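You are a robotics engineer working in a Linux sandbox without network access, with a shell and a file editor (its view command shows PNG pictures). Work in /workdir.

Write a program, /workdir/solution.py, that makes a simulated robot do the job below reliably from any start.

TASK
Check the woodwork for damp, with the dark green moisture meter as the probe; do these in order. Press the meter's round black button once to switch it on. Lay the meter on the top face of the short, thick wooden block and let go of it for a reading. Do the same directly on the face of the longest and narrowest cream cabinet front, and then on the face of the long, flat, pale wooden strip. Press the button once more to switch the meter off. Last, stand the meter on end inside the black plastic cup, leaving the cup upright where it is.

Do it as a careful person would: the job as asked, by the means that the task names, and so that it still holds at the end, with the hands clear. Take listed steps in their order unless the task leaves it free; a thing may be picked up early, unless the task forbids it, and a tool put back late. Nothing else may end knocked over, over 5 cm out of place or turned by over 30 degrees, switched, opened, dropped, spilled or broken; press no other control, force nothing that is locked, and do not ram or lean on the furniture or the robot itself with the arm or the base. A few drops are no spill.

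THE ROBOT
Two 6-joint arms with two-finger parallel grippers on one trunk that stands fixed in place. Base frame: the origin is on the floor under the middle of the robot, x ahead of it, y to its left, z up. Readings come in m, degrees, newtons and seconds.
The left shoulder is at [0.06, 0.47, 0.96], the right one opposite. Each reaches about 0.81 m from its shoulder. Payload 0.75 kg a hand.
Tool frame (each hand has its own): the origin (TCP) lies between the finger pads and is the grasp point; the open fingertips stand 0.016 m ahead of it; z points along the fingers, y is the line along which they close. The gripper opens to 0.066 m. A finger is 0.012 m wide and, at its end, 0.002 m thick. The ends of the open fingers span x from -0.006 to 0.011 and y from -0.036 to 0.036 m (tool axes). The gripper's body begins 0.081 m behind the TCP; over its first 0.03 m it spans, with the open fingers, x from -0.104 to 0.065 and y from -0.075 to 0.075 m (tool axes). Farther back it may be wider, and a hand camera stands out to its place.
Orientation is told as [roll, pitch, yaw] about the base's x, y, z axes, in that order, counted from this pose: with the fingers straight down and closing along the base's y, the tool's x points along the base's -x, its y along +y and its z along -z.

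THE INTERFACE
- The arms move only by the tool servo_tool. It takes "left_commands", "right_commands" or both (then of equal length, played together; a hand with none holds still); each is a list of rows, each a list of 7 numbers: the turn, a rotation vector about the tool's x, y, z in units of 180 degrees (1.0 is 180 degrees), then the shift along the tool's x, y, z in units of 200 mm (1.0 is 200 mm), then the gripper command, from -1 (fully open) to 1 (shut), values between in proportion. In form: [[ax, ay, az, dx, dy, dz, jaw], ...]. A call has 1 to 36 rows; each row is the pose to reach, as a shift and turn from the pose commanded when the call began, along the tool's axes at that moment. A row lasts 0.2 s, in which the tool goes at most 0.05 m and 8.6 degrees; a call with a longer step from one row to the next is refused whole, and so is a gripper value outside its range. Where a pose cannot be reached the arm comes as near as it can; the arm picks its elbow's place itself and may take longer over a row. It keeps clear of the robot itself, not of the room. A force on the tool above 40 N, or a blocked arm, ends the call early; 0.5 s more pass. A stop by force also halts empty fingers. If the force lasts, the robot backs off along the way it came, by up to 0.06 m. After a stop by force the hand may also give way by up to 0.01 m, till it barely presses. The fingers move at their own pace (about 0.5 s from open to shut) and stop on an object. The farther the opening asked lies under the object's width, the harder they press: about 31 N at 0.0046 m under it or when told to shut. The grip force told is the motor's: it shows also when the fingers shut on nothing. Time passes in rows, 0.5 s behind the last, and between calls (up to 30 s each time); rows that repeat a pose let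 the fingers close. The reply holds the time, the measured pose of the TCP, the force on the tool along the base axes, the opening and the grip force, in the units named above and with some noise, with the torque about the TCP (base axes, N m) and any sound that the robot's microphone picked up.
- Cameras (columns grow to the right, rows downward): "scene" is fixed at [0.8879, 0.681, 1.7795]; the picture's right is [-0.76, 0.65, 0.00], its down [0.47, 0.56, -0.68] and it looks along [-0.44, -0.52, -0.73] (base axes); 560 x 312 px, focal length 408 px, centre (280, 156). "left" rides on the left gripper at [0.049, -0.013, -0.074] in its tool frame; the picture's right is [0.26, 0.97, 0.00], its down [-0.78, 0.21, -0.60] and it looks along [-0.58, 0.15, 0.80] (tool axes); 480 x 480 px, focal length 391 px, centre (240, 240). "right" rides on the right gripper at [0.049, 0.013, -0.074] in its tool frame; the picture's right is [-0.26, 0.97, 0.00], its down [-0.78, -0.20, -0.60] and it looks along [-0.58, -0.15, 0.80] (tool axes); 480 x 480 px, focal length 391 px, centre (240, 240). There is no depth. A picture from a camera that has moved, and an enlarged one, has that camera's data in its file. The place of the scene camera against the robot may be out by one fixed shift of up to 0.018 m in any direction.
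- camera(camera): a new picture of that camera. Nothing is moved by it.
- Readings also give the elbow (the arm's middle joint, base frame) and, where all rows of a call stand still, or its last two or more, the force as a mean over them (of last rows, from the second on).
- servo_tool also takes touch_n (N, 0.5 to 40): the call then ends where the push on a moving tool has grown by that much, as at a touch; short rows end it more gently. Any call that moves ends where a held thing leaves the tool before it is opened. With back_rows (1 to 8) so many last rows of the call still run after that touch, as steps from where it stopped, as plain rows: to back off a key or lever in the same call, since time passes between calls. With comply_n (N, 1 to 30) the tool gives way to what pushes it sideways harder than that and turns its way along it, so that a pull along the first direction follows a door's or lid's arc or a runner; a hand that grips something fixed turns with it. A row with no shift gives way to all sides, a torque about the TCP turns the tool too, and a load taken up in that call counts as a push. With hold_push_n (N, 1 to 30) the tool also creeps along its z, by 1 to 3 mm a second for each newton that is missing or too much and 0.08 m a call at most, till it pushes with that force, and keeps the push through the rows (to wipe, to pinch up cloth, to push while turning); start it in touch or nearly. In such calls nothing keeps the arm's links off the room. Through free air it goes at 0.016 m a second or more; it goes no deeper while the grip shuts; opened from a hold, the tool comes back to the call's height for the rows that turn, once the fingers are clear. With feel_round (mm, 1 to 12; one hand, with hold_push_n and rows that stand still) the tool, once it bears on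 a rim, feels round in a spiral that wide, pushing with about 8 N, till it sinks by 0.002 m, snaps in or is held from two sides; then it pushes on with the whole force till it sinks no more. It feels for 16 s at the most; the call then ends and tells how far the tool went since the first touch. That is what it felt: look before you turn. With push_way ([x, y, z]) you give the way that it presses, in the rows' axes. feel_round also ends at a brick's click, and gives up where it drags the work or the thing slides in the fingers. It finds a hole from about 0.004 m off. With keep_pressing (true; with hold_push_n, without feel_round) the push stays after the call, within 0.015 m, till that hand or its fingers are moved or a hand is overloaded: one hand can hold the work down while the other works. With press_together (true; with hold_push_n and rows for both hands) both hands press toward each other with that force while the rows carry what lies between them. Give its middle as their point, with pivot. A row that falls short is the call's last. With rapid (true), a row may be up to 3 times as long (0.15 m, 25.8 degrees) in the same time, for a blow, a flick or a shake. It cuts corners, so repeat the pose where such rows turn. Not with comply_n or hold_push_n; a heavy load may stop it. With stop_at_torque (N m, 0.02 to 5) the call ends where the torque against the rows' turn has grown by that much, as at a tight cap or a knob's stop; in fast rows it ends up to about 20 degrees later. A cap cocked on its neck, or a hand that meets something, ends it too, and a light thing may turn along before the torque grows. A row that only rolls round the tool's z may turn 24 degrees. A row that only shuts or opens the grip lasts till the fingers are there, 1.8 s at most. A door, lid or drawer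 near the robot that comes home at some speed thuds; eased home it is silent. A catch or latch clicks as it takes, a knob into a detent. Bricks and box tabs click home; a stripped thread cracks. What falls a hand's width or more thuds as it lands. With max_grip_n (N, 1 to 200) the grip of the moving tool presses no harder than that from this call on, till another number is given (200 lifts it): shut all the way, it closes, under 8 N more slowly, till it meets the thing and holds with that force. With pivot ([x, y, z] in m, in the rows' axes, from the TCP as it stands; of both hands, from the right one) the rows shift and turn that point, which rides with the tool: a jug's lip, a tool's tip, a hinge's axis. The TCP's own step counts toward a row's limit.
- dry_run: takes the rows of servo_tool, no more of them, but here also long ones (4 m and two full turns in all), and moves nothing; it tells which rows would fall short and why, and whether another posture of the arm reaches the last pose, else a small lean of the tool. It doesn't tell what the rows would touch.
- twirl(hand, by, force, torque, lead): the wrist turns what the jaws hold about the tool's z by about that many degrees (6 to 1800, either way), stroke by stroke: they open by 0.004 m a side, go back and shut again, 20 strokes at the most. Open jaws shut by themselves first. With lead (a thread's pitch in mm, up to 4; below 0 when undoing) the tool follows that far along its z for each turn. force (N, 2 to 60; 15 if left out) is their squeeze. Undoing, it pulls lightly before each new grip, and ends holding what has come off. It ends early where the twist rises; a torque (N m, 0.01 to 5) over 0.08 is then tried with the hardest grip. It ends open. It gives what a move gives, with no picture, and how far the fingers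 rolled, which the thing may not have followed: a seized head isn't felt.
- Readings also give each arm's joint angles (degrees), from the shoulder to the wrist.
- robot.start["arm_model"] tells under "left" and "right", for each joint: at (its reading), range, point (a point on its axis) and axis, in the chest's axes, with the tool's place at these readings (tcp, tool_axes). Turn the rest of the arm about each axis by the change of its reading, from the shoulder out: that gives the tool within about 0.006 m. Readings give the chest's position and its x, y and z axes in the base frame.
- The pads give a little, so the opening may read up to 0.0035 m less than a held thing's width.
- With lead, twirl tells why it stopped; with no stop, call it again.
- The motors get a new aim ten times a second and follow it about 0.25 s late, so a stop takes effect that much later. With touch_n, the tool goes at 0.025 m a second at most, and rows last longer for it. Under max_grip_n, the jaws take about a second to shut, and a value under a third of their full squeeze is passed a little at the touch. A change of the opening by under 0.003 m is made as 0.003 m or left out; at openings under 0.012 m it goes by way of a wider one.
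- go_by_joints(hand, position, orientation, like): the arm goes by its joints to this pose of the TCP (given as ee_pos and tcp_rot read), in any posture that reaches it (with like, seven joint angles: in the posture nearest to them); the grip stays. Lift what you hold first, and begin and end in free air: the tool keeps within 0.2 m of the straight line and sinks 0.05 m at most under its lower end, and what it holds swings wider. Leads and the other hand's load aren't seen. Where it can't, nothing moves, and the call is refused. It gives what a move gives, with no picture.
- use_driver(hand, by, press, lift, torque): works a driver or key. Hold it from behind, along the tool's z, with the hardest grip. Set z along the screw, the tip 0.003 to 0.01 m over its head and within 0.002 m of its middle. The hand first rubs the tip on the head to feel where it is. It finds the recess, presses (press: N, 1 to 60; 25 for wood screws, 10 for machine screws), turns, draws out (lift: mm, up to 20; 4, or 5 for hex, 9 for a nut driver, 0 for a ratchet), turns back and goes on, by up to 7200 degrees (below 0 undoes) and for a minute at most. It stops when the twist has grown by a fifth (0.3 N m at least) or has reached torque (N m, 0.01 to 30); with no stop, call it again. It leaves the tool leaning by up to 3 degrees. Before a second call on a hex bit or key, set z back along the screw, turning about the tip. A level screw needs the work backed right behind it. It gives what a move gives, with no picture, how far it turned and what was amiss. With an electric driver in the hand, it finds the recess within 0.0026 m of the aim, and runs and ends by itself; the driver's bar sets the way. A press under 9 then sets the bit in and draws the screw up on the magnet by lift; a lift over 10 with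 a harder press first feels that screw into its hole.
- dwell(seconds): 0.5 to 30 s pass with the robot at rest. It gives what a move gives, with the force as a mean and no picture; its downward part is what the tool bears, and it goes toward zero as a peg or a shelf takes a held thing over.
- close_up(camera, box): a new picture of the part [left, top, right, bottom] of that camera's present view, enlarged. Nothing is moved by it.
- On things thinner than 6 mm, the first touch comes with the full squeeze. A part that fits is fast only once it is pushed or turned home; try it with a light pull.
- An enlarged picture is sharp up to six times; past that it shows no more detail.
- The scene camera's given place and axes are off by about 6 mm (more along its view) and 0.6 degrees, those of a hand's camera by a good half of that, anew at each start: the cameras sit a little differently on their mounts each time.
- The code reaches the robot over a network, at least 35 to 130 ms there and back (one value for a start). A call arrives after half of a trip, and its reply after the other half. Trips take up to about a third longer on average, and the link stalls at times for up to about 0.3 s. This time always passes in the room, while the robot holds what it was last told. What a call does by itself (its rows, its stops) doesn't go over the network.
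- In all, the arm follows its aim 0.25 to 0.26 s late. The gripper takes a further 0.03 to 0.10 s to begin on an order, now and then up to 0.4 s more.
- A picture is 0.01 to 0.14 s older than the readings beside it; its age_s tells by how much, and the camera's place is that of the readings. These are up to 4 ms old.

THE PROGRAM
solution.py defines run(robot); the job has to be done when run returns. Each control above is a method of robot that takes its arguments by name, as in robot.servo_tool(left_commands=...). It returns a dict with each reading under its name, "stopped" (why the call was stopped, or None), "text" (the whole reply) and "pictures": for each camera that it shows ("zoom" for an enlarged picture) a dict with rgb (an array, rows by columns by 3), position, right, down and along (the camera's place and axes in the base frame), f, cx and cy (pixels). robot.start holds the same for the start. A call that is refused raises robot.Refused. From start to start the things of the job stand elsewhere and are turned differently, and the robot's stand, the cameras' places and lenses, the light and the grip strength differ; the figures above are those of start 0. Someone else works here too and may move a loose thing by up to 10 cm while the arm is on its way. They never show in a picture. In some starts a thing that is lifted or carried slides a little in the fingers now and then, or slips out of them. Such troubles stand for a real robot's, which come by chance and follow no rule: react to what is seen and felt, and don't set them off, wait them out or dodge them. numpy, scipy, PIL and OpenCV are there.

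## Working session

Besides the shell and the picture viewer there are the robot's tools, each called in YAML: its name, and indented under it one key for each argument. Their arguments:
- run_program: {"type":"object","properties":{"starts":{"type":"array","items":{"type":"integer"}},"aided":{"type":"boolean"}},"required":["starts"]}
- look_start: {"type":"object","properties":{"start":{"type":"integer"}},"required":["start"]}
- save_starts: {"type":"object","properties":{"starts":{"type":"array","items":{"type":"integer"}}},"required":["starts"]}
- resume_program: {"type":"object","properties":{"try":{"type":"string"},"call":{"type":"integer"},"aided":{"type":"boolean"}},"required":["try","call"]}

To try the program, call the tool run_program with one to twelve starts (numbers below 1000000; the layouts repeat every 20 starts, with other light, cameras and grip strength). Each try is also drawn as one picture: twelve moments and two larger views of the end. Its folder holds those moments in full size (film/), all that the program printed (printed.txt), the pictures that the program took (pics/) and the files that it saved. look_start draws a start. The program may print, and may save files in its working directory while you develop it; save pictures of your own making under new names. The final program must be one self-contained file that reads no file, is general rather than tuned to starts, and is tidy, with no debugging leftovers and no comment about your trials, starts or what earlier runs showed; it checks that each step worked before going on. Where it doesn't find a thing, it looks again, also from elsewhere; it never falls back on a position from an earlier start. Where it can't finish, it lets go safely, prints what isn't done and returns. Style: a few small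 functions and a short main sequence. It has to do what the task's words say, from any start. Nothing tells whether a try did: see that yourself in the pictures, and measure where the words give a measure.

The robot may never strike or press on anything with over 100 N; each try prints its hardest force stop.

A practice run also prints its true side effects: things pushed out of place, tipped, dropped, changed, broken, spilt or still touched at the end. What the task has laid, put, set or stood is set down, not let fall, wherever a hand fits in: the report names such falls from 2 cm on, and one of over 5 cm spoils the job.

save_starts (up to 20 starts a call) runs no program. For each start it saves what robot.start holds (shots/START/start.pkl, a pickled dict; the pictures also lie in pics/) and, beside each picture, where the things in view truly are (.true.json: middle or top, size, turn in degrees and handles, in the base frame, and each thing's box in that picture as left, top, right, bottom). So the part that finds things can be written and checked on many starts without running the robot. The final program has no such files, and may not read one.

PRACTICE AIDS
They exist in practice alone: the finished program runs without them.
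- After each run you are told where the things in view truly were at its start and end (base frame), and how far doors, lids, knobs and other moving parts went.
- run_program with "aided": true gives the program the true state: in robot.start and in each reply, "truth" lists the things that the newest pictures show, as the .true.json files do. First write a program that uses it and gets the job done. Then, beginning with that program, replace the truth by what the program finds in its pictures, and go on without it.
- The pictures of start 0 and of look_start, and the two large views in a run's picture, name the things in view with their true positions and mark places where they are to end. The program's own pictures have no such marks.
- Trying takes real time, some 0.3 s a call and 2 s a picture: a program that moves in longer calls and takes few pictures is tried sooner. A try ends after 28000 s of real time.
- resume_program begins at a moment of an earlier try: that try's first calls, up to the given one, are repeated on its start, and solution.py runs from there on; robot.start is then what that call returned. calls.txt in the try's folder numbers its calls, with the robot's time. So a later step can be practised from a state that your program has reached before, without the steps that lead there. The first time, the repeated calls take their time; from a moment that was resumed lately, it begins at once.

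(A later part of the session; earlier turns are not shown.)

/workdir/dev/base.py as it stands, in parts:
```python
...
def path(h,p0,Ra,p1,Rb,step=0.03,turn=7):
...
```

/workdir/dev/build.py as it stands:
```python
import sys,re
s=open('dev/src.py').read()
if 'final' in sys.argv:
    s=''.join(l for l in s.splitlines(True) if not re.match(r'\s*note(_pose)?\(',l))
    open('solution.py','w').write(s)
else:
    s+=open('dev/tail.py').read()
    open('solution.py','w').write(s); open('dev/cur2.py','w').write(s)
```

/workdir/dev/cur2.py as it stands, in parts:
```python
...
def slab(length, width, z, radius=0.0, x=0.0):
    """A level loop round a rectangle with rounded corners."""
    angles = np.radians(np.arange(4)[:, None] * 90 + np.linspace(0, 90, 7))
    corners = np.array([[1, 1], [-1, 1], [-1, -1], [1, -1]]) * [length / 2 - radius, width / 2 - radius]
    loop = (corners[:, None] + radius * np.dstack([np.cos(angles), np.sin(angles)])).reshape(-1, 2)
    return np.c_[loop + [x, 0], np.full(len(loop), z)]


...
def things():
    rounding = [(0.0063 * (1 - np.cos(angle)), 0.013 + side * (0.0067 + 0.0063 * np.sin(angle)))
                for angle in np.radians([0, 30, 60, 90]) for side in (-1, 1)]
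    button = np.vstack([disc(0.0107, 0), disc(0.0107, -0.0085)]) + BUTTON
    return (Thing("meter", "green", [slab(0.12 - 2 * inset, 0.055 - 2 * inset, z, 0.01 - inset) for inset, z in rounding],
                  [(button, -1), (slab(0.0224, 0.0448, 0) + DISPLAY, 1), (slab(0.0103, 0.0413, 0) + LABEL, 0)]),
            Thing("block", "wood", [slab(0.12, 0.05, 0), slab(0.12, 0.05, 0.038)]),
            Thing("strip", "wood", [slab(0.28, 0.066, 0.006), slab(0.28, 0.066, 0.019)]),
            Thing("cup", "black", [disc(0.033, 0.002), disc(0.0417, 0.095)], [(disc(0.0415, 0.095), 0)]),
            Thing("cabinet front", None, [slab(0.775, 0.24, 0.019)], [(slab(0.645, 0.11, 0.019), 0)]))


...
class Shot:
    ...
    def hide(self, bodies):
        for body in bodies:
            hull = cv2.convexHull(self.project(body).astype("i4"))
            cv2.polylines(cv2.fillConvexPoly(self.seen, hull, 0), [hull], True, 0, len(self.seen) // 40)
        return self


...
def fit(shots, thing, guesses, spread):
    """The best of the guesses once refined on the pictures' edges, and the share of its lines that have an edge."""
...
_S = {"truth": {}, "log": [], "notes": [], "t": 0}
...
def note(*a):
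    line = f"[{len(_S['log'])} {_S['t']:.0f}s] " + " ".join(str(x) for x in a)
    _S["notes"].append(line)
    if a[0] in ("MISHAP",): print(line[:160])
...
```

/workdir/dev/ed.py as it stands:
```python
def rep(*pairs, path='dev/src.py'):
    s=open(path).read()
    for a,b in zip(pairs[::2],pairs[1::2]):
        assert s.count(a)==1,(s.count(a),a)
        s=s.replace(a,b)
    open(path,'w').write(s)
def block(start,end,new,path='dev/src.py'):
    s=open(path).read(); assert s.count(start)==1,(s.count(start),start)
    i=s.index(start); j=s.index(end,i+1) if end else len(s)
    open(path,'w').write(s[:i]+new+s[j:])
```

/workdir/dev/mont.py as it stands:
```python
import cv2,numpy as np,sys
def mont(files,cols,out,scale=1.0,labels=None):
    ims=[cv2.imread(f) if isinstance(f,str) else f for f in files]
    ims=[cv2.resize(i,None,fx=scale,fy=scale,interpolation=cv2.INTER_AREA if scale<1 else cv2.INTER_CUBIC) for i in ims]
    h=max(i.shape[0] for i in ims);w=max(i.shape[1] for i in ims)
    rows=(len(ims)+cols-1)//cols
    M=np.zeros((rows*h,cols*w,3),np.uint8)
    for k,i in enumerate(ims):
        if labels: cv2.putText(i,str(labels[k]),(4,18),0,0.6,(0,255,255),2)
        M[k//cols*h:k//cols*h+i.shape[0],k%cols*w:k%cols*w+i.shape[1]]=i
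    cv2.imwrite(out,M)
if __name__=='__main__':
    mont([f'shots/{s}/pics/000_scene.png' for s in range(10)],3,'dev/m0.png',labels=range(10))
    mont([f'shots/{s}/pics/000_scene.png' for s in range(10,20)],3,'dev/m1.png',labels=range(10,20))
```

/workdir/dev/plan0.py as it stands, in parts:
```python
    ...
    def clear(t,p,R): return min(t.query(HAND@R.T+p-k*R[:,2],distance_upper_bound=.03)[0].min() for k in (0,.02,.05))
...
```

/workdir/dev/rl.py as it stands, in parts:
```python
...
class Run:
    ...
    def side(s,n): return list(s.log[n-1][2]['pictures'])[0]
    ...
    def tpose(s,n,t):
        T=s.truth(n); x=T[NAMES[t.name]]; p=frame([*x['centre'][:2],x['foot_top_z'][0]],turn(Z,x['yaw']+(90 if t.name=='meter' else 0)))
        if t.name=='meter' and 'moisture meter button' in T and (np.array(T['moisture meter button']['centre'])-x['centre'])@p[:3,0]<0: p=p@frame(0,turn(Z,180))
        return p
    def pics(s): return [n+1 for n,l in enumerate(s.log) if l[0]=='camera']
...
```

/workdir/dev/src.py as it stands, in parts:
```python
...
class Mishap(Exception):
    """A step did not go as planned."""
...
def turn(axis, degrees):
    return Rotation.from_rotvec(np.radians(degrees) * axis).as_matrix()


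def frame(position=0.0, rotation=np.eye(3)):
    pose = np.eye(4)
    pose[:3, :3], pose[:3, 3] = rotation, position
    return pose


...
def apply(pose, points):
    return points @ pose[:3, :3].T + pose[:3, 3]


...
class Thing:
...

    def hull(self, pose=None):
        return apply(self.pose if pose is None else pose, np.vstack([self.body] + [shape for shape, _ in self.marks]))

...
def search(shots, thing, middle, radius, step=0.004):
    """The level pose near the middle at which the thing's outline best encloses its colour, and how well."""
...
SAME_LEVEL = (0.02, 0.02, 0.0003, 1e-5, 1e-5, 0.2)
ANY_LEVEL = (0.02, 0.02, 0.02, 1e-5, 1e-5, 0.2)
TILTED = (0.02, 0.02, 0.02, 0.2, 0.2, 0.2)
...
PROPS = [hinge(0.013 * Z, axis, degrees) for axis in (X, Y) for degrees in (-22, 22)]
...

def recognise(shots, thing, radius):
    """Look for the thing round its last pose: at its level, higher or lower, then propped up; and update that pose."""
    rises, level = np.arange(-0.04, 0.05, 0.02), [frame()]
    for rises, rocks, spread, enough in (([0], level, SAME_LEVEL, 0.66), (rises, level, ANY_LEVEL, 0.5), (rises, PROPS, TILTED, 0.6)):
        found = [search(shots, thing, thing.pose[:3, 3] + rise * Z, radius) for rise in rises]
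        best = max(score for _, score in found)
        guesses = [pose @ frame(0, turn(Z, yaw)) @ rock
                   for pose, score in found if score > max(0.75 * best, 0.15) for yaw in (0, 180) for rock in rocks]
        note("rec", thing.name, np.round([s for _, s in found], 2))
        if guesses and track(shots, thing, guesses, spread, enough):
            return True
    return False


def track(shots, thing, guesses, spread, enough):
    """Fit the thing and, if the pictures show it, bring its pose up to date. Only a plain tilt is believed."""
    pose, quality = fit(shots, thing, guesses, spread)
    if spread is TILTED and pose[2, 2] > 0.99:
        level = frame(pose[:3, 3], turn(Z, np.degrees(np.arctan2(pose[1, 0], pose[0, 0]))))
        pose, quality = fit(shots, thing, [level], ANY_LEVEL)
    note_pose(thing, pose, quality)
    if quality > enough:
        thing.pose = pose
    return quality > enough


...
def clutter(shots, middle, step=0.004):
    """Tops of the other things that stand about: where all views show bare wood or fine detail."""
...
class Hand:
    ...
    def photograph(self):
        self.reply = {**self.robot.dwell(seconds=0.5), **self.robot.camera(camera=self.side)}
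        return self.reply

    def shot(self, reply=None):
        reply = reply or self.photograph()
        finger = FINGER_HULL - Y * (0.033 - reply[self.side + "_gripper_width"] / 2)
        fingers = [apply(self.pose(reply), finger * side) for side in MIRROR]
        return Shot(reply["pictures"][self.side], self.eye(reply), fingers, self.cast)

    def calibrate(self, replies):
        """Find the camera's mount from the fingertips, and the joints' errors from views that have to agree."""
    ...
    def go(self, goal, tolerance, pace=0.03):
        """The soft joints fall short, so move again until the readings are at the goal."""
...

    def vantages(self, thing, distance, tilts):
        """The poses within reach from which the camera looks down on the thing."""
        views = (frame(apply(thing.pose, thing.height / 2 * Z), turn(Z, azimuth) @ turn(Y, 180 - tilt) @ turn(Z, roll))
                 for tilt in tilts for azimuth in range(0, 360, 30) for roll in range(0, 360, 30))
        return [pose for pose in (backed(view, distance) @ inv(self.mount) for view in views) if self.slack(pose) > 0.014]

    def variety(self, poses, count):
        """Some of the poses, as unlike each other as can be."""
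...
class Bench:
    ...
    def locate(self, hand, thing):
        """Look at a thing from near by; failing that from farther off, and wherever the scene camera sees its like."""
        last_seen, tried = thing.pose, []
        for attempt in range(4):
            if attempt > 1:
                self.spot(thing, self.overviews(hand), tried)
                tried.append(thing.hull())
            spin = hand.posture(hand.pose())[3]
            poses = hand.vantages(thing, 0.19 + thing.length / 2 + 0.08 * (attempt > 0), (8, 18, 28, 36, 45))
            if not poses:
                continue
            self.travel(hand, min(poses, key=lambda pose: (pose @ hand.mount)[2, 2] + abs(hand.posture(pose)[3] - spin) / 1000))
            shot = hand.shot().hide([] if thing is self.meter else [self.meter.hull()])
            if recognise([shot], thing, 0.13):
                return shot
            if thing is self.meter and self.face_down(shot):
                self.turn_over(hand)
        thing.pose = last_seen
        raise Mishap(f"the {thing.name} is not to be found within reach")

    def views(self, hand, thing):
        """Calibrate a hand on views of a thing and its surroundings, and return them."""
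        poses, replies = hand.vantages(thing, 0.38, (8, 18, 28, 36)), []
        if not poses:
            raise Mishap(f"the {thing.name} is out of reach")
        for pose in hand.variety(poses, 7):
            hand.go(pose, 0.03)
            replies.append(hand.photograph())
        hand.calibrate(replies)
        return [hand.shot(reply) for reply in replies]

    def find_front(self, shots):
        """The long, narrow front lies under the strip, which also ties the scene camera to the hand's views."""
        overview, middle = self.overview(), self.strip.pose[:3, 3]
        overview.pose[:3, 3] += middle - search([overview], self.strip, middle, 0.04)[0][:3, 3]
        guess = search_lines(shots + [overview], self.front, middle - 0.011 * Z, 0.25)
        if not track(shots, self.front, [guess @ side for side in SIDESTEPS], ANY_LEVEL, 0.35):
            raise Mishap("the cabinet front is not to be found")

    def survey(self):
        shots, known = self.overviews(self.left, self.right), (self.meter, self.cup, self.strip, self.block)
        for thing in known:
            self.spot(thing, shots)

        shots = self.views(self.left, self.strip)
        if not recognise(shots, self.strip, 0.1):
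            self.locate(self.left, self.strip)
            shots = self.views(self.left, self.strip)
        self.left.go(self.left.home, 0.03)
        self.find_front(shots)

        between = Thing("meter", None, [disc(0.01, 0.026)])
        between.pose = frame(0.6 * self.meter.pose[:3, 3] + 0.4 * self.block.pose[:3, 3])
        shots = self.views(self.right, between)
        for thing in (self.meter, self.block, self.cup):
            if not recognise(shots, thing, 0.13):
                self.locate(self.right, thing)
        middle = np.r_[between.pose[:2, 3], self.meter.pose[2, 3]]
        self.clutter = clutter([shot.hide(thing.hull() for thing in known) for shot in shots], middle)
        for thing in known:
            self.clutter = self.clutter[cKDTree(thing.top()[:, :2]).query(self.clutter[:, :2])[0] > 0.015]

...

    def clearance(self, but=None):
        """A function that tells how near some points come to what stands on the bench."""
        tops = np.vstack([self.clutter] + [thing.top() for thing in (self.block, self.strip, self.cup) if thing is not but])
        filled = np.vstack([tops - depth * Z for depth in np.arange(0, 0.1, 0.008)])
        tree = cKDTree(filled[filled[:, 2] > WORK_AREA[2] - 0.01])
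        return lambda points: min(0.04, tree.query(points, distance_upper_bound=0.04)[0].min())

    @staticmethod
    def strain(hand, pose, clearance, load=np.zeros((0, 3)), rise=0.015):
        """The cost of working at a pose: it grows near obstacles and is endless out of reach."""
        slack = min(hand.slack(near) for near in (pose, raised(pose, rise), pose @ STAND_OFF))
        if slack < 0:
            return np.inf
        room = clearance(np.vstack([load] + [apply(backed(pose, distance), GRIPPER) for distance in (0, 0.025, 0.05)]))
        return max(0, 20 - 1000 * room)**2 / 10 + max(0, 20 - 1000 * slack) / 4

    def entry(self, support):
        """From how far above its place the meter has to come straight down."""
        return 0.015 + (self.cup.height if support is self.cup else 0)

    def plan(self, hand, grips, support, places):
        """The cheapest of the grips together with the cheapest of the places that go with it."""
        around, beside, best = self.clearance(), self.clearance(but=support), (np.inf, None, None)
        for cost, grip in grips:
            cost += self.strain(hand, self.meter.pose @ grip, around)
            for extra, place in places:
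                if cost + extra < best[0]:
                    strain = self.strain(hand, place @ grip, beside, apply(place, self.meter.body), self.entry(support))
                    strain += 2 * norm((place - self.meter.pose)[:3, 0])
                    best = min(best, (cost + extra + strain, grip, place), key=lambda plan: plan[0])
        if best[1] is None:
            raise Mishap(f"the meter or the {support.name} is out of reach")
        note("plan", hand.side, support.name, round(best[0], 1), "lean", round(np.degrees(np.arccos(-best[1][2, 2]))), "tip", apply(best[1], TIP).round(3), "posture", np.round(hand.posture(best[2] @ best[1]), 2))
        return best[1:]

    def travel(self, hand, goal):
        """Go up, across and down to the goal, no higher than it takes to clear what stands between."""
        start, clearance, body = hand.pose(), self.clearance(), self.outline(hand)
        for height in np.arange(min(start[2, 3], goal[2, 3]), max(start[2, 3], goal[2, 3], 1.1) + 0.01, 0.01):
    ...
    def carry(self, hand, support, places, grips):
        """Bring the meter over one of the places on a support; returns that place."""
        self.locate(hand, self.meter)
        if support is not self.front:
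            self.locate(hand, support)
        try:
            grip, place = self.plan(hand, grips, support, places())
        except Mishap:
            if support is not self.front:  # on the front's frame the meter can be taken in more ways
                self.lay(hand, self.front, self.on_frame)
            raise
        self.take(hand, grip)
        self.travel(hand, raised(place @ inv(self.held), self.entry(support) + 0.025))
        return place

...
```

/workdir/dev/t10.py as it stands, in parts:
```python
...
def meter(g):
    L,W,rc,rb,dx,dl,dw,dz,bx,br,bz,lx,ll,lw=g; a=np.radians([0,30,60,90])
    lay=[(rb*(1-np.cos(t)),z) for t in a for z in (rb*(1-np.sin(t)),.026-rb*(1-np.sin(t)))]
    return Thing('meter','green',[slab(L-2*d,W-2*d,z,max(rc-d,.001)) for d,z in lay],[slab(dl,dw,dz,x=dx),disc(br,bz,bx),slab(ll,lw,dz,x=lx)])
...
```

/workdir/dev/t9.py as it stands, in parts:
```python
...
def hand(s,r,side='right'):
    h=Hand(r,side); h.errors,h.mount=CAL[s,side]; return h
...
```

```bash
cd /workdir; python3 - <<'E'
import sys; sys.path.insert(0,'dev')
from ed import *
block('def recognise(shots, thing, radius):','def track(','''def recognise(shots, thing, radius):
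    """Look for the thing round its last pose and update that pose. The less its colour fits, the better its edges have to.

    One view tells heights poorly, so there the last level comes first; then higher or lower, then propped up.
    """
    rises, level = np.arange(-0.04, 0.05, 0.02), [frame()]
    rounds = [([0], level, SAME_LEVEL, 0.66), (rises, level, ANY_LEVEL, 0.5), (rises, PROPS, TILTED, 0.6)]
    for rises, rocks, spread, enough in rounds if len(shots) == 1 else rounds[1:]:
        found = [search(shots, thing, thing.pose[:3, 3] + rise * Z, radius) for rise in rises]
        best = max(score for _, score in found)
        guesses = [pose @ frame(0, turn(Z, yaw)) @ rock
                   for pose, score in found if score > max(0.75 * best, 0.15) for yaw in (0, 180) for rock in rocks]
        note("rec", thing.name, np.round([s for _, s in found], 2))
        if guesses and track(shots, thing, guesses, spread, max(enough, 1 - best)):
            return True
    return False


''')
rep('''    def hull(self, pose=None):''','''    def middle(self):
        return apply(self.pose, self.height / 2 * Z)

    def hull(self, pose=None):''',
'''    def vantages(self, thing, distance, tilts):
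        """The poses within reach from which the camera looks down on the thing."""
        views = (frame(apply(thing.pose, thing.height / 2 * Z), turn(Z, azimuth) @ turn(Y, 180 - tilt) @ turn(Z, roll))''',
'''    def vantages(self, point, distance, tilts):
        """The poses within reach from which the camera looks down on the point."""
        views = (frame(point, turn(Z, azimuth) @ turn(Y, 180 - tilt) @ turn(Z, roll))''',
'hand.vantages(thing, 0.19 +','hand.vantages(thing.middle(), 0.19 +',
'''        for attempt in range(4):
            if attempt > 1:''','''        for attempt in range(6):
            if attempt > 1:''',
'''        if support is not self.front:
            self.locate(hand, support)
        try:
            grip, place = self.plan(hand, grips, support, places())
        except Mishap:
            if support is not self.front:  # on the front's frame the meter can be taken in more ways''',
'''        try:
            if support is not self.front:
                self.locate(hand, support)
            grip, place = self.plan(hand, grips, support, places())
        except Mishap:
            if support is not self.front:  # on the front's frame the meter hides nothing and can be taken in more ways''')
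block('    def views(self, hand, thing):','    def find_front','''    @staticmethod
    def views(hand, point):
        """Calibrate a hand on views of the surroundings of a point, and return them."""
        poses, replies = hand.vantages(point, 0.38, (8, 18, 28, 36)), []
        if not poses:
            raise Mishap("the things are out of reach")
        for pose in hand.variety(poses, 7):
            hand.go(pose, 0.03)
            replies.append(hand.photograph())
        hand.calibrate(replies)
        return [hand.shot(reply) for reply in replies]

    def study(self, hand, *wanted):
        """Views in which the things are recognised; they are taken anew if a thing had to be sought elsewhere."""
        for _ in range(2):
            shots = self.views(hand, np.mean([thing.middle() for thing in wanted], axis=0))
            missing = [thing for thing in wanted if not recognise(shots, thing, 0.13)]
            if not missing:
                break
            for thing in missing:
                self.locate(hand, thing)
        return shots

''')
block('        shots = self.views(self.left, self.strip)\n        if not recognise','        self.clutter = clutter(','''        shots = self.study(self.left, self.strip)
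        self.left.go(self.left.home, 0.03)
        self.find_front(shots)

        shots = self.study(self.right, self.meter, self.block)
        if not recognise(shots, self.cup, 0.13):
            self.locate(self.right, self.cup)
        middle = np.r_[(self.meter.middle() + self.block.middle())[:2] / 2, self.meter.pose[2, 3]]
''')
E
python3 dev/build.py; sed -n '/def survey/,/# choosing/p' dev/src.py
cat > dev/u5.py <<'E'
from rl import *
import re
# multi-view recognition of the strip, replayed
for f in sorted(glob.glob('runs/03*')):
    r=Run(f[5:]); b=r.b; P=r.pics(); L=[n for n in P if r.side(n)=='left'][:7]
    sh=[r.shot(n) for n in L]; t=b.strip; tp=r.tpose(L[-1],t); t.pose=frame([*tp[:2,3]+.01,.85],tp[:3,:3])
    cur2._S['notes'].clear(); t0=time.time(); ok=recognise(sh,t,.13)
    old=[l for l in open(f+'/notes.txt') if 'strip q' in l][0]
    print(f[5:],ok,((t.pose-tp)[:3,3]*1000).round(1),cur2._S['notes'][-1].split()[4],'| old',old.split('q')[1][:5],old.split('err')[1].strip(),round(time.time()-t0,1),flush=True)
E
timeout 500 python3 dev/u5.py
```

```text
    def survey(self):
        shots, known = self.overviews(self.left, self.right), (self.meter, self.cup, self.strip, self.block)
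        for thing in known:
            self.spot(thing, shots)

        shots = self.study(self.left, self.strip)
        self.left.go(self.left.home, 0.03)
        self.find_front(shots)

        shots = self.study(self.right, self.meter, self.block)
        if not recognise(shots, self.cup, 0.13):
            self.locate(self.right, self.cup)
        middle = np.r_[(self.meter.middle() + self.block.middle())[:2] / 2, self.meter.pose[2, 3]]
        self.clutter = clutter([shot.hide(thing.hull() for thing in known) for shot in shots], middle)
        for thing in known:
            self.clutter = self.clutter[cKDTree(thing.top()[:, :2]).query(self.clutter[:, :2])[0] > 0.015]

    # choosing poses and ways
030_start182 True [-2.1 -2.3  1.1] 0.69 | old  0.77 [-2.3 -1.5  0.6] 0.4 tilt 0 5.9
030_start183 True [-0.4  0.6  6.8] 0.76 | old  0.76 [-1.1  1.2  1. ] 0.1 tilt 0 6.1
030_start184 True [ 2.6 -1.  -1.7] 0.88 | old  0.87 [ 2.6 -1.  -0.5] -0.4 tilt 0 5.9
030_start185 True [ 0.2  0.1 -0.8] 0.82 | old  0.82 [0.2 0.1 0. ] -0.4 tilt 0 6.0
030_start186 True [ 0.2 -0.6 -1.2] 0.82 | old  0.79 [ 0.2 -1.3 -0. ] 0.0 tilt 0 5.7
030_start187 True [-1.8 -3.9  0.6] 0.75 | old  0.73 [-2.1 -4.2  0.4] 0.1 tilt 0 5.7
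030_start188 True [ 3.8 -0.2 -4.2] 0.89 | old  0.72 [ 3.8 -0.  -0.7] -0.2 tilt 0 5.8
030_start189 True [-4.8  0.3  1.1] 0.78 | old  0.77 [-4.9  0.1  1.1] -0.6 tilt 0 5.7
030_start190 True [ 6.8  2.7 -1.9] 0.88 | old  0.86 [ 6.7  2.9 -0.4] -0.8 tilt 0 5.9
030_start191 True [ 1.9 -3.3 -2.4] 0.90 | old  0.89 [ 1.9 -2.  -0.6] -0.3 tilt 0 5.8
030_start192 True [ 1.3 -2.3 -0.8] 0.90 | old  0.88 [ 1.2 -1.8  0.1] -0.8 tilt 0 6.2
030_start195 True [ 0.3 -3.9 -2.3] 0.81 | old  0.78 [ 0.5 -3.5 -0.4] -0.2 tilt 0 5.9
031_start189 True [-3.8  0.4  0.6] 0.84 | old  0.85 [-3.8  0.3  0.9] -0.5 tilt 0 5.8
031_start200 True [-1.9 -1.4 -0.7] 0.87 | old  0.88 [-1.9 -1.4  0. ] -0.3 tilt 0 5.9
031_start201 True [-8.5 -6.6 -2.1] 0.77 | old  0.75 [-8.7 -7.1 -0.1] 0.3 tilt 0 5.9
031_start202 True [-3.8 -1.   1.5] 0.88 | old  0.88 [-3.9 -1.1  1.3] 0.0 tilt 0 5.8
031_start203 True [-1.7  1.4  1.8] 0.78 | old  0.75 [-1.5  2.1  1.2] -0.3 tilt 0 5.9
031_start204 True [ 2.4 -0.3 -2.4] 0.91 | old  0.90 [ 2.2 -0.6 -0.7] -0.2 tilt 0 5.8
031_start205 True [ 2.2 -2.4 -1.3] 0.83 | old  0.83 [ 2.1 -2.  -0.1] -0.4 tilt 0 6.0
031_start206 True [-1.4 -1.   0.9] 0.86 | old  0.86 [-1.4 -1.1  0.9] -0.5 tilt 0 6.0
031_start207 True [-3.1 -1.5  1.3] 0.83 | old  0.83 [-3.1 -1.5  1.3] -0.5 tilt 0 5.8
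031_start208 True [ 0.6  3.7 -3. ] 0.93 | old  0.90 [ 0.5  3.8 -1.1] 0.1 tilt 0 6.1
031_start209 True [-2.9 -0.   0.7] 0.84 | old  0.85 [-2.9 -0.   1. ] -0.9 tilt 0 5.9
031_start210 True [ 6.4  3.  -1.5] 0.92 | old  0.87 [ 6.4  3.1 -0.3] -0.5 tilt 0 6.0
```

```bash
cd /workdir; cat > dev/u6.py <<'E'
from rl import *
import re
from multiprocessing import Pool
def job(f):
    r=Run(f[5:]); b=r.b; P=r.pics(); out=f[5:]
    for t,side in ((b.strip,'left'),(b.block,'right')):
        L=[n for n in P if r.side(n)==side][:7]
        sh=[r.shot(n) for n in L]; tp=r.tpose(L[-1],t)
        found=[search(sh,t,np.r_[tp[:2,3],.85+rise],.05) for rise in np.arange(-.04,.05,.02)]
        best=max(s for _,s in found); G=[p for p,s in found if s>.75*best]
        out+=f' | {t.name}'
        for marks in ([],[(t.body[t.body[:,2]==t.height],0)]):
            t.marks=marks; p,q=fit(sh,t,G,ANY_LEVEL); out+=f' {q:.2f} dz {(p-tp)[2,3]*1000:5.1f}'
    return out
if __name__=='__main__':
    with Pool(2) as p:
        for o in p.imap(job,sorted(glob.glob('runs/029*')+glob.glob('runs/03*'))): print(o,flush=True)
E
OMP_NUM_THREADS=1 timeout 560 python3 dev/u6.py
```

```text
029_start162 | strip 0.84 dz   0.7 0.91 dz   0.3 | block 0.93 dz  -3.2 0.96 dz  -2.9
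029_start167 | strip 0.86 dz   1.4 0.90 dz   1.4 | block 0.86 dz   0.8 0.92 dz   0.9
029_start172 | strip 0.88 dz   1.3 0.93 dz   1.2 | block 0.82 dz   1.5 0.82 dz   1.5
029_start173 | strip 0.89 dz   1.1 0.93 dz   1.2 | block 0.95 dz  -0.9 0.96 dz  -1.0
029_start174 | strip 0.87 dz   3.9 0.84 dz   3.1 | block 0.88 dz  -0.9 0.90 dz  -0.9
029_start175 | strip 0.86 dz  -1.4 0.87 dz  -1.4 | block 0.94 dz  -1.8 0.96 dz  -1.9
029_start176 | strip 0.84 dz  -2.2 0.88 dz  -2.5 | block 0.87 dz  -1.3 0.92 dz  -1.1
029_start177 | strip 0.91 dz   1.3 0.90 dz   1.2 | block 0.82 dz  -0.9 0.88 dz  -0.9
029_start178 | strip 0.89 dz  -0.3 0.89 dz  -0.6 | block 0.81 dz   0.6 0.79 dz   1.6
029_start179 | strip 0.82 dz   2.4 0.81 dz   2.0 | block 0.86 dz   2.4 0.89 dz   2.3
029_start180 | strip 0.87 dz  -0.4 0.87 dz  -0.5 | block 0.92 dz  -2.0 0.95 dz  -2.1
029_start181 | strip 0.84 dz  -0.7 0.83 dz  -1.0 | block 0.96 dz  -2.3 0.97 dz  -2.2
030_start182 | strip 0.74 dz   0.5 0.82 dz  -0.1 | block 0.94 dz  -2.5 0.96 dz  -2.4
030_start183 | strip 0.76 dz   3.2 0.84 dz   1.3 | block 0.89 dz  -1.1 0.90 dz  -1.2
030_start184 | strip 0.88 dz  -1.7 0.88 dz  -1.8 | block 0.91 dz  -0.2 0.93 dz   0.1
030_start185 | strip 0.82 dz  -0.8 0.87 dz  -0.9 | block 0.94 dz   0.3 0.95 dz   0.5
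030_start186 | strip 0.80 dz  -1.0 0.87 dz  -1.5 | block 0.98 dz  -1.1 0.97 dz  -1.1
030_start187 | strip 0.73 dz  -0.1 0.77 dz  -1.2 | block 0.84 dz   0.2 0.86 dz   0.4
030_start188 | strip 0.88 dz  -4.3 0.92 dz  -4.2 | block 0.53 dz  -4.7 0.83 dz   1.5
030_start189 | strip 0.77 dz   1.2 0.78 dz   0.6 | block 0.93 dz   0.5 0.96 dz   0.8
030_start190 | strip 0.88 dz  -2.0 0.85 dz  -1.4 | block 0.87 dz   0.4 0.85 dz   0.6
030_start191 | strip 0.90 dz  -2.3 0.91 dz  -2.4 | block 0.93 dz   0.9 0.91 dz   0.6
030_start192 | strip 0.88 dz  -0.7 0.88 dz  -0.8 | block 0.77 dz   0.1 0.80 dz  -0.0
030_start195 | strip 0.81 dz  -2.4 0.84 dz  -2.5 | block 0.96 dz  -2.3 0.96 dz  -2.0
031_start189 | strip 0.85 dz   0.5 0.86 dz   0.1 | block 0.91 dz   1.0 0.95 dz   1.2
031_start200 | strip 0.87 dz  -0.7 0.87 dz  -0.8 | block 0.92 dz  -1.6 0.95 dz  -1.7
031_start201 | strip 0.77 dz  -2.2 0.78 dz  -2.1 | block 0.96 dz  -0.7 0.97 dz  -0.6
031_start202 | strip 0.87 dz   1.5 0.91 dz   1.6 | block 0.95 dz  -2.6 0.97 dz  -2.4
031_start203 | strip 0.77 dz   1.8 0.82 dz   1.1 | block 0.76 dz  -4.7 0.81 dz  -4.0
031_start204 | strip 0.91 dz  -2.4 0.92 dz  -2.5 | block 0.95 dz  -0.1 0.96 dz   0.1
031_start205 | strip 0.84 dz  -1.3 0.82 dz  -1.1 | block 0.91 dz   0.7 0.93 dz   0.7
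031_start206 | strip 0.86 dz   0.9 0.91 dz   0.7 | block 0.80 dz   1.0 0.87 dz   1.2
031_start207 | strip 0.83 dz   1.3 0.83 dz   1.1 | block 0.84 dz   1.2 0.85 dz   1.8
031_start208 | strip 0.93 dz  -2.9 0.90 dz  -2.6 | block 0.85 dz   1.2 0.87 dz   1.2
031_start209 | strip 0.84 dz   0.6 0.87 dz   0.3 | block 0.88 dz  -0.8 0.94 dz  -0.6
031_start210 | strip 0.92 dz  -1.6 0.93 dz  -1.3 | block 0.89 dz   1.4 0.91 dz   1.6
```

```bash
cd /workdir; python3 - <<'E'
import sys; sys.path.insert(0,'dev')
from ed import *
rep('''[slab(0.12, 0.05, 0), slab(0.12, 0.05, 0.038)]),''','''[slab(0.12, 0.05, 0), slab(0.12, 0.05, 0.038)], [(slab(0.12, 0.05, 0.038), 0)]),''',
'''[slab(0.28, 0.066, 0.006), slab(0.28, 0.066, 0.019)]),''','''[slab(0.28, 0.066, 0.006), slab(0.28, 0.066, 0.019)], [(slab(0.28, 0.066, 0.019), 0)]),''')
E
python3 dev/build.py
cat > dev/u7.py <<'E'
from rl import *
import re
from multiprocessing import Pool
def go(r,n,t,pose,hide=None):
    s=r.shot(n); m=r.b.meter; m.pose=r.tpose(n,m); s.hide([m.hull()]); t.pose=pose; cur2._S['notes'].clear()
    ok=recognise([s],t,.13); tp=r.tpose(n,t)
    return ok,((t.pose-tp)[:3,3]*1000).round(1),[l.split()[4] for l in cur2._S['notes'] if ' q ' in l]
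def job(f):
    r=Run(f[5:]); out=f[5:]
    for l in open(f+'/notes.txt'):
        m=re.search(r'\[(\d+) .*\s(block|strip) q ([-\d.]+) at \[(.*?)\] yaw (\S+) err \[(.*?)\]',l)
        if m and int(m[1])>60 and r.side(int(m[1]))!='scene':
            t=getattr(r.b,m[2]); p=frame(np.array(m[4].split(),float)-t.height/2*Z,turn(Z,float(m[5])))
            out+=f'\n    {m[1]} {m[2]} old {m[3]} [{m[6]}] new {go(r,int(m[1]),t,p)}'
    return out
if __name__=='__main__':
    r=Run('031_start203')
    for n,xy in ((51,(.233,.148)),(54,(.233,.148)),(62,(.24,.089)),(69,(.735,-.3))): print(n,go(r,n,r.b.block,frame([*xy,.85])))
    with Pool(2) as p:
        for o in p.imap(job,sorted(glob.glob('runs/031*')+['runs/030_start183','runs/029_start181'])): print(o,flush=True)
E
OMP_NUM_THREADS=1 timeout 560 python3 dev/u7.py
```

```text
51 (False, array([-497.,  448.,   -8.]), ['0.48', '0.46', '0.50'])
54 (False, array([-497.,  448.,   -8.]), ['0.31', '0.48', '0.50'])
62 (False, array([-490.,  389.,   -8.]), ['0.45', '0.48'])
69 (True, array([ 9.2, -0.4,  0.6]), ['0.60', '0.92'])
029_start181
    68 block old 0.98 [ 4.1 -0.3 -1.9] new (True, array([ 4. , -0.4, -1.5]), ['0.99'])
    183 strip old 0.79 [-10.8 -21.5   0.1] new (True, array([-11.3, -15.4,  -0.3]), ['0.78'])
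030_start183
    71 block old 1.00 [10.7  0.4 -1.1] new (True, array([10.7,  0.5, -0.9]), ['1.00'])
    188 strip old 0.97 [ -1.1 -16.8   1. ] new (True, array([ -1.3, -20.7,   0.7]), ['0.96'])
    211 strip old 0.85 [ -2.  -56.1   1.2] new (True, array([ -1.6, -34.1,   0.8]), ['0.86'])
031_start189
    70 block old 1.00 [-2.3  0.4  0.8] new (True, array([-2.1,  0.5,  0.6]), ['1.00'])
    177 strip old 1.00 [-4.  -0.5  0.9] new (True, array([-4.1, -0.4,  0.7]), ['1.00'])
031_start200
    69 block old 0.95 [-3.3  1.1 -1.3] new (True, array([-3.4,  1. , -0.6]), ['0.97'])
    175 strip old 1.00 [-1.9  1.   0.2] new (True, array([-2. ,  1. , -0.2]), ['1.00'])
031_start201
    68 block old 0.97 [ 3.2 -0.8 -0.6] new (True, array([ 3.3, -0.8, -0.8]), ['0.97'])
    177 strip old 0.88 [ -8.4 -13.3  -0.2] new (True, array([-10.4,  -7. ,  -0.4]), ['0.88'])
031_start202
    69 block old 0.81 [-1.4  1.  -7.1] new (True, array([-1.5,  1. , -6.7]), ['0.84'])
    171 strip old 1.00 [ -4.  -13.    1.4] new (True, array([ -4.1, -13.4,   0.8]), ['1.00'])
031_start203
    62 block old 0.44 [-489.6  389.4   37.1] new (False, array([-490.,  389.,   37.]), ['0.43', '0.48', '0.49'])
    62 block old 0.50 [-489.5  385.6   40.7] new (False, array([-489.,  386.,   41.]), ['0.45', '0.47', '0.48'])
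    69 block old 0.62 [14.1 -1.5 -8. ] new (True, array([11.4, -2.1, -8.1]), ['0.86'])
    69 block old 0.81 [ 5.8  1.3 11.2] new (True, array([ 5.8,  1.3, 11. ]), ['0.79'])
    92 block old 0.79 [ 5.1  2.7 11.3] new (True, array([ 4.9,  2.7, 11.1]), ['0.74'])
    135 block old 0.31 [  23.4 -113.    11.2] new (True, array([  29.5, -142. ,   11. ]), ['0.69'])
    135 block old 0.54 [  14.2 -105.8   39.7] new (True, array([  23.9, -138.5,   23.2]), ['0.34', '0.72'])
    242 strip old 0.97 [-2.1 -5.3  1.3] new (True, array([-2.1, -1.5,  0.9]), ['0.99'])
031_start204
    70 block old 0.53 [ 5.   2.  -7.6] new (True, array([ 8.5,  2. , -7.7]), ['0.76'])
    70 block old 1.00 [ 4.7  0.1 -0.4] new (True, array([ 4.6,  0.2, -0.1]), ['0.89'])
    183 strip old 1.00 [ 2.4  0.1 -0.6] new (True, array([ 2.3,  0.1, -1.3]), ['1.00'])
031_start205
    68 block old 0.97 [-2.3  0.   0.9] new (True, array([-2.3, -0.3,  1.4]), ['0.85'])
    135 block old 0.99 [-2.4 -0.2  1.2] new (True, array([-2.4, -0.2,  1.4]), ['0.92'])
    237 strip old 1.00 [1.6 1.5 0. ] new (True, array([ 1.5,  1.4, -0.2]), ['1.00'])
031_start206
    69 block old 0.80 [-0.6  0.9  3.1] new (True, array([-0.4,  0.9,  2.6]), ['0.88'])
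    175 strip old 0.97 [-1.9 -4.3  1.1] new (True, array([-1.9, -1. ,  0.7]), ['1.00'])
031_start207
    69 block old 0.99 [ 1.2 -0.7  1.3] new (True, array([ 0.9, -0.8,  1.3]), ['0.98'])
    173 strip old 1.00 [-3.9  0.3  1.4] new (True, array([-4. ,  0.3,  0.7]), ['1.00'])
031_start208
    69 block old 0.87 [ 5.8  0.4 -1.8] new (True, array([ 5.7,  0.3, -1.6]), ['0.90'])
    174 strip old 1.00 [ 1.7  2.3 -1.1] new (True, array([ 1.6,  2.2, -1.4]), ['1.00'])
031_start209
    70 block old 0.98 [-2.   0.5 -0.9] new (True, array([-1.8,  0.6, -1.2]), ['0.99'])
    182 strip old 0.99 [-3.8 -0.5  1.1] new (True, array([-3.9, -0.4,  0.8]), ['1.00'])
031_start210
    68 block old 0.99 [ 5.8 -0.8  1.5] new (True, array([ 6.1, -0.6,  1. ]), ['0.99'])
    177 strip old 1.00 [ 8.1  2.9 -0.2] new (True, array([ 8. ,  2.7, -0.3]), ['1.00'])
```

```bash
cd /workdir; python3 - <<'E'
import sys; sys.path.insert(0,'dev')
from ed import *
rep('''    """Look for the thing round its last pose and update that pose. The less its colour fits, the better its edges have to.
''','''    """Look for the thing round its last pose, and update that pose.
''',
'''        if guesses and track(shots, thing, guesses, spread, max(enough, 1 - best)):''',
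'''        if thing.colour == "wood":  # so is much else: the less the colour fits, the better the edges have to
            enough = max(enough, 1.1 - best)
        if guesses and track(shots, thing, guesses, spread, enough):''',
'''        try:
            if support is not self.front:
                self.locate(hand, support)
''','''        covered = norm((self.meter.middle() - support.middle())[:2]) < 0.05
        try:
            if support is not self.front and not covered:
                self.locate(hand, support)
''')
E
python3 dev/build.py; grep -h -A3 "back True\|back False" runs/02[6-8]*/notes.txt runs/031*/notes.txt | grep back | cut -c1-120 | head -30; sed -n 46,75p runs/031_start205/notes.txt | cut -c1-150
```

```text
[134 222s] back True [np.float32(1.0), np.float32(1.0)]
[143 240s] back True [np.float32(1.0), np.float32(1.0)]
[153 259s] back True [np.float32(1.0), np.float32(1.0)]
[163 277s] back True [np.float32(1.0), np.float32(1.0)]
[173 295s] back True [np.float32(1.0), np.float32(1.0)]
[183 313s] back True [np.float32(1.0), np.float32(1.0)]
[134 221s] back True [np.float32(1.0), np.float32(1.0)]
[136 248s] back True [np.float32(0.99101216), np.float32(0.9996557)]
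[172 274s] back True [np.float32(1.0), np.float32(1.0)]
[172 283s] back True [np.float32(1.0), np.float32(1.0)]
[88 154s] back True [np.float32(1.0), np.float32(1.0)]
[96 172s] back True [np.float32(1.0), np.float32(1.0)]
[241 390s] back True [np.float32(1.0), np.float32(1.0)]
[88 157s] back True [np.float32(1.0), np.float32(1.0)]
[257 404s] back True [np.float32(1.0), np.float32(1.0)]
[87 177s] back True [np.float32(1.0), np.float32(0.5714286)]
[91 184s] back True [np.float32(1.0), np.float32(1.0)]
[87 177s] rec meter [0.58 0.59 0.54 0.47 0.38]
[87 177s]     meter q 0.40 at [ 0.556 -0.304  0.866] yaw 174 err [  1.7  -3.8 -11.5] 0.9 tilt 173
[87 177s] rec meter [0.55]
[87 177s]     meter q 0.53 at [ 0.582 -0.305  0.869] yaw -5 err [28.3 -5.3 -8.8] 2.4 tilt 173
[87 177s] rec meter [0.59 0.59 0.55 0.47 0.38]
[87 177s]     meter q 0.59 at [ 0.557 -0.304  0.855] yaw 173 err [  2.8  -3.8 -22.6] 0.4 tilt 173
[87 177s] back True [np.float32(1.0), np.float32(0.5714286)]
[91 184s] rec meter [0.85]
[91 184s]     meter q 0.01 at [ 0.546 -0.293  0.855] yaw 171 err [ -8.1   6.8 -22.6] -2.3 tilt 173
[91 184s] rec meter [0.62 0.75 0.85 0.81 0.73]
[91 184s]     meter q 0.33 at [ 0.551 -0.299  0.876] yaw -9 err [-3.2  0.7 -1.8] -1.8 tilt 173
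[91 184s] rec meter [0.62 0.75 0.85 0.81 0.73]
[91 184s]     meter q 0.34 at [ 0.551 -0.299  0.876] yaw -9 err [-3.2  0.6 -1.6] -1.8 tilt 173
[91 184s] rec meter [0.85]
[91 184s]     meter q 0.59 at [ 0.546 -0.293  0.855] yaw 171 err [ -8.1   7.  -22.6] -1.8 tilt 173
[91 184s] rec meter [0.62 0.75 0.85 0.81 0.72]
[91 184s]     meter q 0.87 at [ 0.551 -0.299  0.876] yaw 171 err [-3.3  0.5 -1.5] -1.9 tilt 173
[91 184s] back True [np.float32(1.0), np.float32(1.0)]
[91 184s] plan right cabinet front 83.7 lean 40 tip [ 0.038 -0.     0.009] posture [ 0.42 89.28 38.74 66.8 ]
[95 196s]     meter q 0.66 at [ 0.558 -0.302  0.881] yaw 173 err [ 4.3 -1.8  2.8] 0.2 tilt 173
[101 205s] sink 6 [ 0.4 -1.2 -1.7] [1.9, 1.4, 6.5]
[103 209s] heard click
[113 226s] sink 11 [ 2.   1.6 -4. ] [1.0, 1.2, 11.4]
[132 255s] rec meter [0.76]
[132 255s]     meter q 0.81 at [ 0.364 -0.07   0.863] yaw -94 err [-2.2  1.7 -7.9] -0.8 tilt 0
[135 260s] rec block [0.66]
[135 260s]     block q 0.99 at [ 0.661 -0.247  0.878] yaw 124 err [-2.4 -0.2  1.2] 0.4 tilt 0
[135 260s] plan right block 6.8 lean 25 tip [0.    0.    0.009] posture [ 0.57 -0.55 59.84  1.29]
[138 267s]     meter q 0.76 at [ 0.363 -0.071  0.87 ] yaw -93 err [-2.6  0.8 -0.6] -0.5 tilt 0
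[145 277s] sink 5 [1.1 1.  1.2] [2.4, 2.0, 5.9]
```

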